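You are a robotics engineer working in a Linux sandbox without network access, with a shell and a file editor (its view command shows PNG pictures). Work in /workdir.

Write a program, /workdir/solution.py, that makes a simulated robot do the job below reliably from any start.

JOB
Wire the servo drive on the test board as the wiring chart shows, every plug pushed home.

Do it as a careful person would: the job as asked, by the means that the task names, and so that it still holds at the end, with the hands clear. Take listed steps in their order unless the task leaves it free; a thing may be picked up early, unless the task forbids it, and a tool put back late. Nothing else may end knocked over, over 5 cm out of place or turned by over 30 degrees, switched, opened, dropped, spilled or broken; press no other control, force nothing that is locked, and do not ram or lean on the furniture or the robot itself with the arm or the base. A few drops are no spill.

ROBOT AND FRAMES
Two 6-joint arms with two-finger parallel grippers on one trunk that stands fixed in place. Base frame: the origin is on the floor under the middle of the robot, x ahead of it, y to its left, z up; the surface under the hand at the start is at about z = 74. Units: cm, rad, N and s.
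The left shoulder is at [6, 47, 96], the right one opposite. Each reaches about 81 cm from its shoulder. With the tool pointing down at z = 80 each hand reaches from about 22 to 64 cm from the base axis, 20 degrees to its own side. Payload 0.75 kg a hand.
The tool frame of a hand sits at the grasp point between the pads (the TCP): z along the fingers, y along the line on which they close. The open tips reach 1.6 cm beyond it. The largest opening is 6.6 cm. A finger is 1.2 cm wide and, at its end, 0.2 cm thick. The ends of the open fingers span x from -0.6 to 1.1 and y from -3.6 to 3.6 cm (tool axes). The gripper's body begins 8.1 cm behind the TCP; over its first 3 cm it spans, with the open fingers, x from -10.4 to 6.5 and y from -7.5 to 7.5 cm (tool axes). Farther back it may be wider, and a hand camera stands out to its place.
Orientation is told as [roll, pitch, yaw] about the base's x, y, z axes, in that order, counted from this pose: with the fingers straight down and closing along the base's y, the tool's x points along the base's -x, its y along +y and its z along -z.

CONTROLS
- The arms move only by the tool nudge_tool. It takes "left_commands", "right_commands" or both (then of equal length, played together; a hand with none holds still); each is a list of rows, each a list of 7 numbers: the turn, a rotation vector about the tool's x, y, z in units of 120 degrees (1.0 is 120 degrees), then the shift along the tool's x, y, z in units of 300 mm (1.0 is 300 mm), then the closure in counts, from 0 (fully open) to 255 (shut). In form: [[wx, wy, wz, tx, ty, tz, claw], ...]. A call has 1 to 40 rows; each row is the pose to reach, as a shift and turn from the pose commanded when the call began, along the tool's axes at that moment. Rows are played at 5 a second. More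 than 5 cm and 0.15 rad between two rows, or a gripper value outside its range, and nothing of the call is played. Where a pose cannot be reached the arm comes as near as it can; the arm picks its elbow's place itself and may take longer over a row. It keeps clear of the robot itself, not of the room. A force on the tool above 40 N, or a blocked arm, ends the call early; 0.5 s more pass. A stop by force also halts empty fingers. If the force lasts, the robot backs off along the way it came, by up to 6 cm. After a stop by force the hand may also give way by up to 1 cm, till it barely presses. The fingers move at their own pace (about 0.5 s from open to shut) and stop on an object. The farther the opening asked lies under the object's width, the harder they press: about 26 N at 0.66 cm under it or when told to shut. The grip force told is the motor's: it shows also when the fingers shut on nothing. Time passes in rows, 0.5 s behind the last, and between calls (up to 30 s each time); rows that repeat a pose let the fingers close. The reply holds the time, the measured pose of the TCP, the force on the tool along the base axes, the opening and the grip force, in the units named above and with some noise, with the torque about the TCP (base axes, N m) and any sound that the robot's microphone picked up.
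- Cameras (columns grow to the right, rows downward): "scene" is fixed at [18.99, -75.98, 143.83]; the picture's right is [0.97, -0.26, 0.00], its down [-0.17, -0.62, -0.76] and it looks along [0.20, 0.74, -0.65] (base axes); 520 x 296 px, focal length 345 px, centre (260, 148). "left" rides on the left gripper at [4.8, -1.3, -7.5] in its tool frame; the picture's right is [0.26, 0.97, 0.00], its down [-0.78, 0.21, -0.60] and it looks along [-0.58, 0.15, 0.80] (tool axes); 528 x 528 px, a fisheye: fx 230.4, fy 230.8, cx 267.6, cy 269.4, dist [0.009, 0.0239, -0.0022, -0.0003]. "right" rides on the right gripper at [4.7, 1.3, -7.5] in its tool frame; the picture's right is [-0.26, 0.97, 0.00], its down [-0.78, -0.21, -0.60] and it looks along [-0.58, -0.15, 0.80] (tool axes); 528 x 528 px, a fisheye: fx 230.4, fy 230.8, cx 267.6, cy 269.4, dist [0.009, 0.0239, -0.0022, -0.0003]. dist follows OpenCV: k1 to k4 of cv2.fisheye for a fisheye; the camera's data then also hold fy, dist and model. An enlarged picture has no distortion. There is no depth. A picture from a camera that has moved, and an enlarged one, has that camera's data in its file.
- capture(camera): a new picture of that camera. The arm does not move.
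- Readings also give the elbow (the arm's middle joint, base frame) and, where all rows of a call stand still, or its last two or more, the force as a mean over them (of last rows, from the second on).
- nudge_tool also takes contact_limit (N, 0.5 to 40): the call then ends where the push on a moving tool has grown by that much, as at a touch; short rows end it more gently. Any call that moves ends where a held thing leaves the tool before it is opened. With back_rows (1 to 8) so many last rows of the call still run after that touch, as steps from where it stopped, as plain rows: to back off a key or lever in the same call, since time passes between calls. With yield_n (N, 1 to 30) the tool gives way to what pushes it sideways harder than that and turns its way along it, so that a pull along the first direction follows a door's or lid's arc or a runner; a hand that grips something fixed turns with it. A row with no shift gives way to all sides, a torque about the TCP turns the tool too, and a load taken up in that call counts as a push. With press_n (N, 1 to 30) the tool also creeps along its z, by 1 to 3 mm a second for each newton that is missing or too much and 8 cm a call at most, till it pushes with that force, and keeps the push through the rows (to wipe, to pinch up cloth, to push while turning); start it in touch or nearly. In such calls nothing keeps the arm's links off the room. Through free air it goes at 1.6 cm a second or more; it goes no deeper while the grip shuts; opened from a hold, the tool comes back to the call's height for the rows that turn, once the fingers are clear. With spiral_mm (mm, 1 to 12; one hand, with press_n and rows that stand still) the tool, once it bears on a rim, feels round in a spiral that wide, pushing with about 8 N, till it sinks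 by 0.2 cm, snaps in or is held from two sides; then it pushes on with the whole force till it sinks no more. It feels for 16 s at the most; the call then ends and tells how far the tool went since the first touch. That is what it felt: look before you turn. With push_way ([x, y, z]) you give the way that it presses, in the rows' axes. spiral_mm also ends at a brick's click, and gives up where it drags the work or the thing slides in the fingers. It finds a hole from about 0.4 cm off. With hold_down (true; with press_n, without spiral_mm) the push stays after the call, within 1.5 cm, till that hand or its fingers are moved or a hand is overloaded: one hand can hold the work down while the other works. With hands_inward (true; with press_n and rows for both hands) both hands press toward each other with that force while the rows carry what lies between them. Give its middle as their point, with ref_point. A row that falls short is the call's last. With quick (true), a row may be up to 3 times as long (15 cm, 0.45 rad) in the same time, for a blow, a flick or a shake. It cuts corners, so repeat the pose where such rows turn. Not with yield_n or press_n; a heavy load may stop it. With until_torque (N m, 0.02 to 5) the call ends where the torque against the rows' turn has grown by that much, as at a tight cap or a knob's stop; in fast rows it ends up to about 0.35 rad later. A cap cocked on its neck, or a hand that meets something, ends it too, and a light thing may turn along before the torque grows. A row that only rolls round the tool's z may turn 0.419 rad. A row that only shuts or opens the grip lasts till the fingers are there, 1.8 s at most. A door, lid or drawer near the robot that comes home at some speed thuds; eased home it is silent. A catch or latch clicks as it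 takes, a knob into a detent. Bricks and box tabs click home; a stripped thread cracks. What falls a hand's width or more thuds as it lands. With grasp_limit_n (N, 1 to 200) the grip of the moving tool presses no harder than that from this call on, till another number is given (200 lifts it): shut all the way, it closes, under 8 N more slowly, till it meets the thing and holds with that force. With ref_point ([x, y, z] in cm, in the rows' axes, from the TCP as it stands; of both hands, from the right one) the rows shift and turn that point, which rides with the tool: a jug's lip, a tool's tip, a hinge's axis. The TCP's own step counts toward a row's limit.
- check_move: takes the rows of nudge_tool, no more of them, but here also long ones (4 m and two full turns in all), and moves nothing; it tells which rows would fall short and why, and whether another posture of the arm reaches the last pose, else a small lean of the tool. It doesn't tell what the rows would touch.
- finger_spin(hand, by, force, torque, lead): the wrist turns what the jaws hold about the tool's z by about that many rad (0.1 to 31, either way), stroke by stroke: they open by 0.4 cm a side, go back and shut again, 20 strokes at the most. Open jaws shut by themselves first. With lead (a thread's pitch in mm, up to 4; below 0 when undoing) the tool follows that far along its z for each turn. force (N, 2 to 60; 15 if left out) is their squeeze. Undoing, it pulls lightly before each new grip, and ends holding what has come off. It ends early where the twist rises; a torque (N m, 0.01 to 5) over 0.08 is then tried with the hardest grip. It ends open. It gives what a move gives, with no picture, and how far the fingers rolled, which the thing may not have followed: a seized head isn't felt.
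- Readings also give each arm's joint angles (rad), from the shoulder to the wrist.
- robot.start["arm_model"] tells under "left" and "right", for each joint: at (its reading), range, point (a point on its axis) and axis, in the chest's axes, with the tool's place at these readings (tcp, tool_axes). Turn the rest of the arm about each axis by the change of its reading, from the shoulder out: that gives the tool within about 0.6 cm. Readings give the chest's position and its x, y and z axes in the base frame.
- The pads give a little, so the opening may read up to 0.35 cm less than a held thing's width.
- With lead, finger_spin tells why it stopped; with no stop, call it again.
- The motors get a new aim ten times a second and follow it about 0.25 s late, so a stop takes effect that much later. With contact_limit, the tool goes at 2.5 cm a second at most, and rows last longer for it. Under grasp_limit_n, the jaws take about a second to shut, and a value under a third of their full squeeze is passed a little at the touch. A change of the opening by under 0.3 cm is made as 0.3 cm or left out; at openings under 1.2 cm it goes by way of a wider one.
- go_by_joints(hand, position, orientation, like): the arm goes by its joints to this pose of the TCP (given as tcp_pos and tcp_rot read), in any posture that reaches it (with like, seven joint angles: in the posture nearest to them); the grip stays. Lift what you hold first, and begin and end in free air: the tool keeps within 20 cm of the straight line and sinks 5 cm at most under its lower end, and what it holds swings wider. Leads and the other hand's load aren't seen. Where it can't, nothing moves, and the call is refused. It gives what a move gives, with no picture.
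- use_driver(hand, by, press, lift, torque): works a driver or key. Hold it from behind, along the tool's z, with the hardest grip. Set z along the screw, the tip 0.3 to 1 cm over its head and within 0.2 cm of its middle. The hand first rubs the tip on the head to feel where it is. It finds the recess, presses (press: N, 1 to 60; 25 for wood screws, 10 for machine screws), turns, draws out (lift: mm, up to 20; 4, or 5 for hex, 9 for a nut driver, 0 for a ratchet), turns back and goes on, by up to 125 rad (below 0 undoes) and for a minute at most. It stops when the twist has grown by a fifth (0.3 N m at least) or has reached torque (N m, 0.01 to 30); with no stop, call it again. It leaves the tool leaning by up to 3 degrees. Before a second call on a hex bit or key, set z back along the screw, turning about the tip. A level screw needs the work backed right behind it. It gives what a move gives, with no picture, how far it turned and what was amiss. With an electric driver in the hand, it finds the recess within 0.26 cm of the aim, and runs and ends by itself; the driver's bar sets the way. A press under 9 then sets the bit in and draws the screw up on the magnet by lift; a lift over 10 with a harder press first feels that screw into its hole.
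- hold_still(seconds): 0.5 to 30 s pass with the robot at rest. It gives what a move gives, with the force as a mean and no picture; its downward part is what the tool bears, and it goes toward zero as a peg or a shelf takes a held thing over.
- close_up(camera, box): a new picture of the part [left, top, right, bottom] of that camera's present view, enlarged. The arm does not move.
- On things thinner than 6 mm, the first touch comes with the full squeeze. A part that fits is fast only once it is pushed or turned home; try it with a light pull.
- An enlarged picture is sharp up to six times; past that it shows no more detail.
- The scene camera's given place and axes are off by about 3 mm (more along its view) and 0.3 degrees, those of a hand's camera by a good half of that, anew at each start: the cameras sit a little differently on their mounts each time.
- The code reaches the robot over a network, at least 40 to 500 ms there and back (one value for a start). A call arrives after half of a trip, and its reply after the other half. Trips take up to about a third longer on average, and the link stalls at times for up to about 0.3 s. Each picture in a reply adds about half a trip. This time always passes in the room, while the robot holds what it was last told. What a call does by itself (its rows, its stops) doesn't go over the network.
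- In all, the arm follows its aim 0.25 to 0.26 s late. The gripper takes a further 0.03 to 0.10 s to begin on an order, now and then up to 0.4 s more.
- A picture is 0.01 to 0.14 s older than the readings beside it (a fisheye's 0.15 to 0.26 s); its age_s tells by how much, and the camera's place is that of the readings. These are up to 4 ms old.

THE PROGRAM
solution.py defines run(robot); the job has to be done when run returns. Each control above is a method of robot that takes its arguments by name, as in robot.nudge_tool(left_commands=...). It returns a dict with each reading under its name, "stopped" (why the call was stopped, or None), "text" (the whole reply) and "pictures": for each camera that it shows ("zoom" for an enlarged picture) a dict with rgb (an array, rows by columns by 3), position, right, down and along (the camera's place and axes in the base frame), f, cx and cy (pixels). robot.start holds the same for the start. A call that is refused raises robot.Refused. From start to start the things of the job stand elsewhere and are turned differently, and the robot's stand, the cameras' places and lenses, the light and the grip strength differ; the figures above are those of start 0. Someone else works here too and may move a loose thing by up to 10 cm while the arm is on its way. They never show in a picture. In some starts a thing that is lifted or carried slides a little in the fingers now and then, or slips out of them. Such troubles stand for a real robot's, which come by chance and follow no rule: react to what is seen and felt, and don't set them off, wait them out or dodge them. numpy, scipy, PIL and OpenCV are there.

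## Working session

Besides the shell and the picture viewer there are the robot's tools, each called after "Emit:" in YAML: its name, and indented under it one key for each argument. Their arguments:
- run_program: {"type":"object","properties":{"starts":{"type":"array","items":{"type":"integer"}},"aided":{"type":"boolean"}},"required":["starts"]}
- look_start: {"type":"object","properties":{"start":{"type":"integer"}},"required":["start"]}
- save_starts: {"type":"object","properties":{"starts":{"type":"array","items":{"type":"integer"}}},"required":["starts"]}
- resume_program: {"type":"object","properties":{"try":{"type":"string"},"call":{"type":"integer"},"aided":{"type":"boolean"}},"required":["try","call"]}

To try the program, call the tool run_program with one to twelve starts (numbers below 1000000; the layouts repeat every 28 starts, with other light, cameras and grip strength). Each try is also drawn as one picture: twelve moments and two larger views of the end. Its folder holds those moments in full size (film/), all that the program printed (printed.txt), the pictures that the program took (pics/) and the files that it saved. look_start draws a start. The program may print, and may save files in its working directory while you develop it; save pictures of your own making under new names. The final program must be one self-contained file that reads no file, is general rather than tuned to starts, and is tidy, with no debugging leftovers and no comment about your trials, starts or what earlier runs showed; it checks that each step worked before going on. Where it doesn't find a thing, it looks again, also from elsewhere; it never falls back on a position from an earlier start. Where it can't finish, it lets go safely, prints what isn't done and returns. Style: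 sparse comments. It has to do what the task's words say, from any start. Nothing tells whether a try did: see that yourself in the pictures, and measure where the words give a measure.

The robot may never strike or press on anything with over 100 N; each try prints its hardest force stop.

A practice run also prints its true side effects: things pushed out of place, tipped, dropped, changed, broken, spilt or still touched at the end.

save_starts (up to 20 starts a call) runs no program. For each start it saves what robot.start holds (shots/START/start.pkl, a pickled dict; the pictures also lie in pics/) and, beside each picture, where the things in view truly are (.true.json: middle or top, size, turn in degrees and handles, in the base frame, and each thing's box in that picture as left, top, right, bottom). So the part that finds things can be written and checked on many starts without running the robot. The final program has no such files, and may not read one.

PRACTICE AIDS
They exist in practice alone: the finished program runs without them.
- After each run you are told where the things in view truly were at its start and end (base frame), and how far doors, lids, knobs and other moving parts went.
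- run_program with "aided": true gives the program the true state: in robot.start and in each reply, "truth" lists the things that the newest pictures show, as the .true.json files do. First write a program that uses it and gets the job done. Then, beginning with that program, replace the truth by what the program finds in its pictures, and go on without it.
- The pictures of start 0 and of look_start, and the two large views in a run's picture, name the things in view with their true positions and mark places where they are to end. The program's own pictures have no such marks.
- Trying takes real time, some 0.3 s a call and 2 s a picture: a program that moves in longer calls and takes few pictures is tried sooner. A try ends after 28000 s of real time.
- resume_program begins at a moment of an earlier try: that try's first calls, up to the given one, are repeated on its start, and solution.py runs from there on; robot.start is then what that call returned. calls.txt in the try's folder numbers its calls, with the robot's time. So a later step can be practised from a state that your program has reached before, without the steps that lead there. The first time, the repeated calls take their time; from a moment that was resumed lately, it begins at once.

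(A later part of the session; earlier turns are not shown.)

View /workdir/v/a.png

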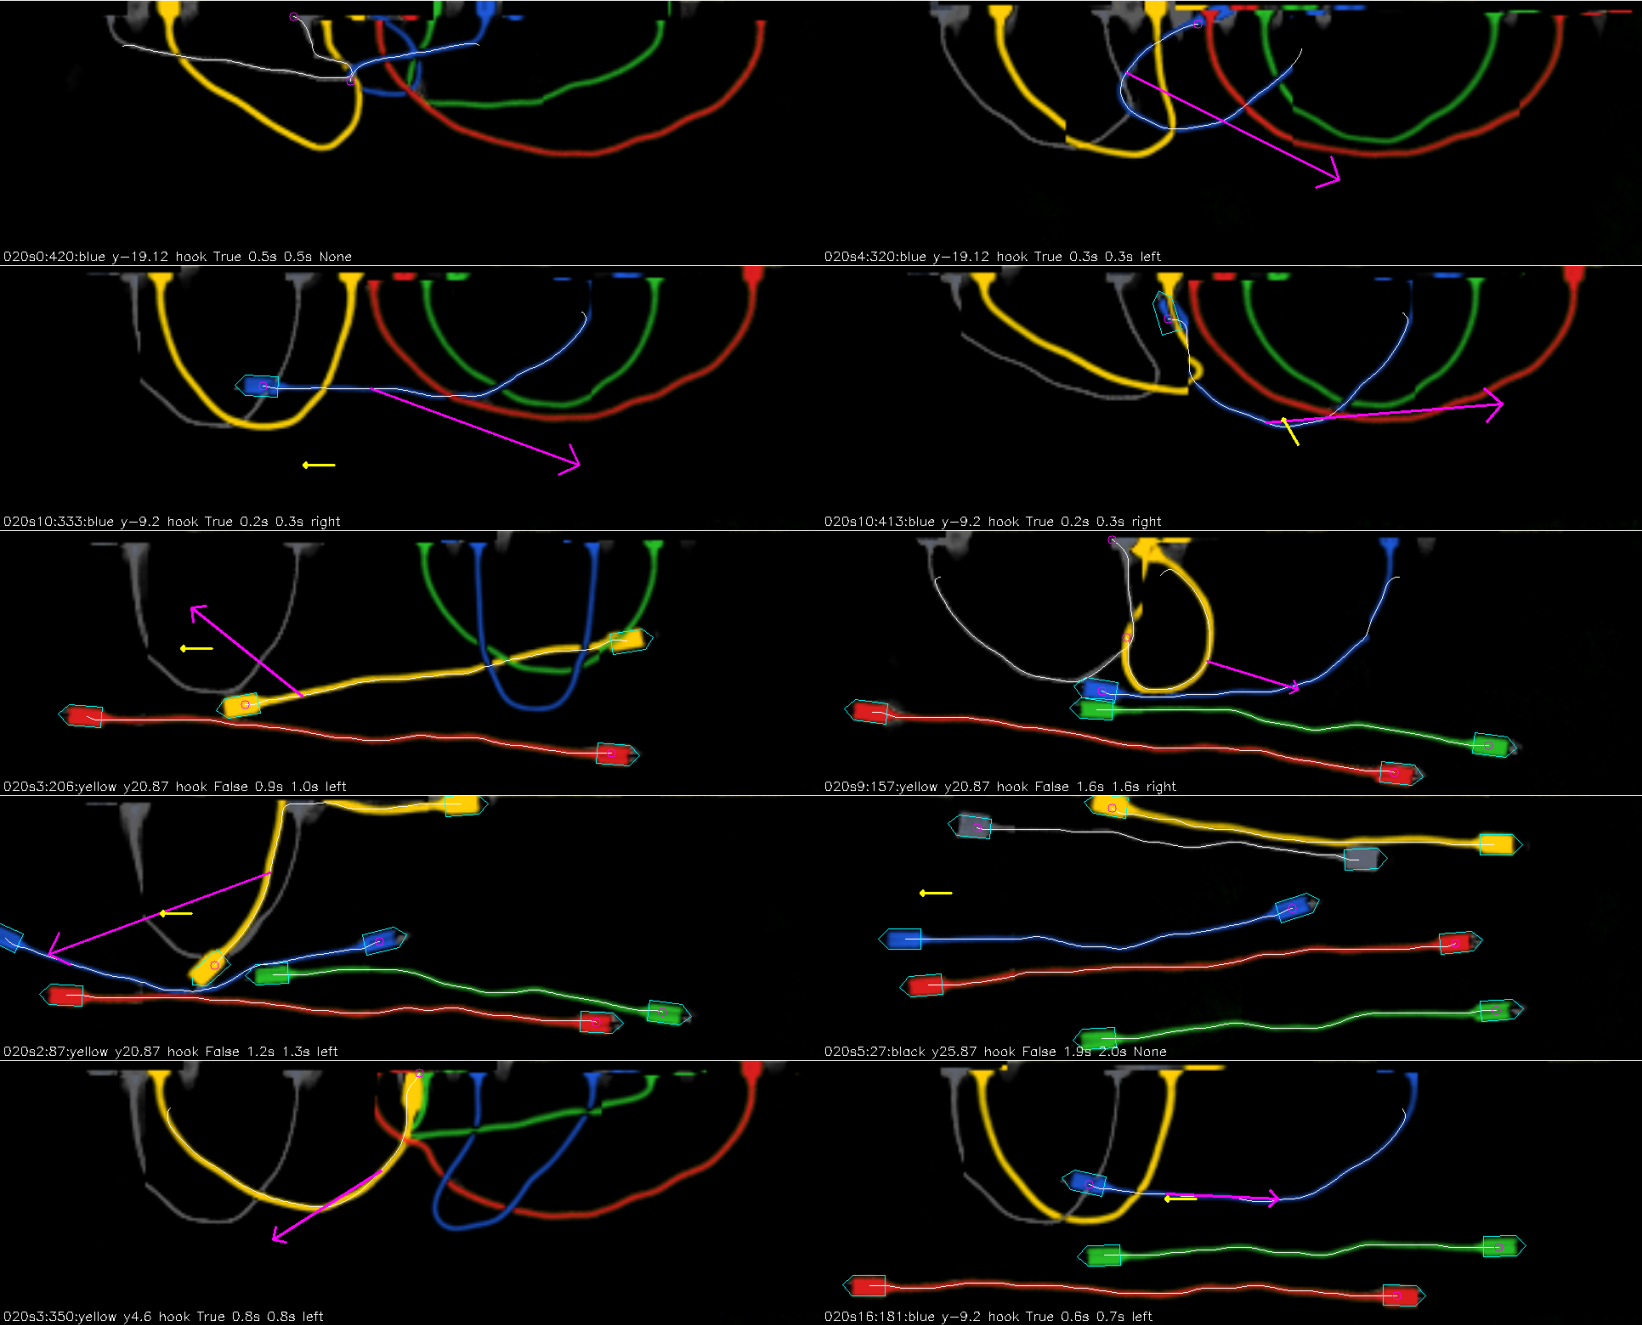

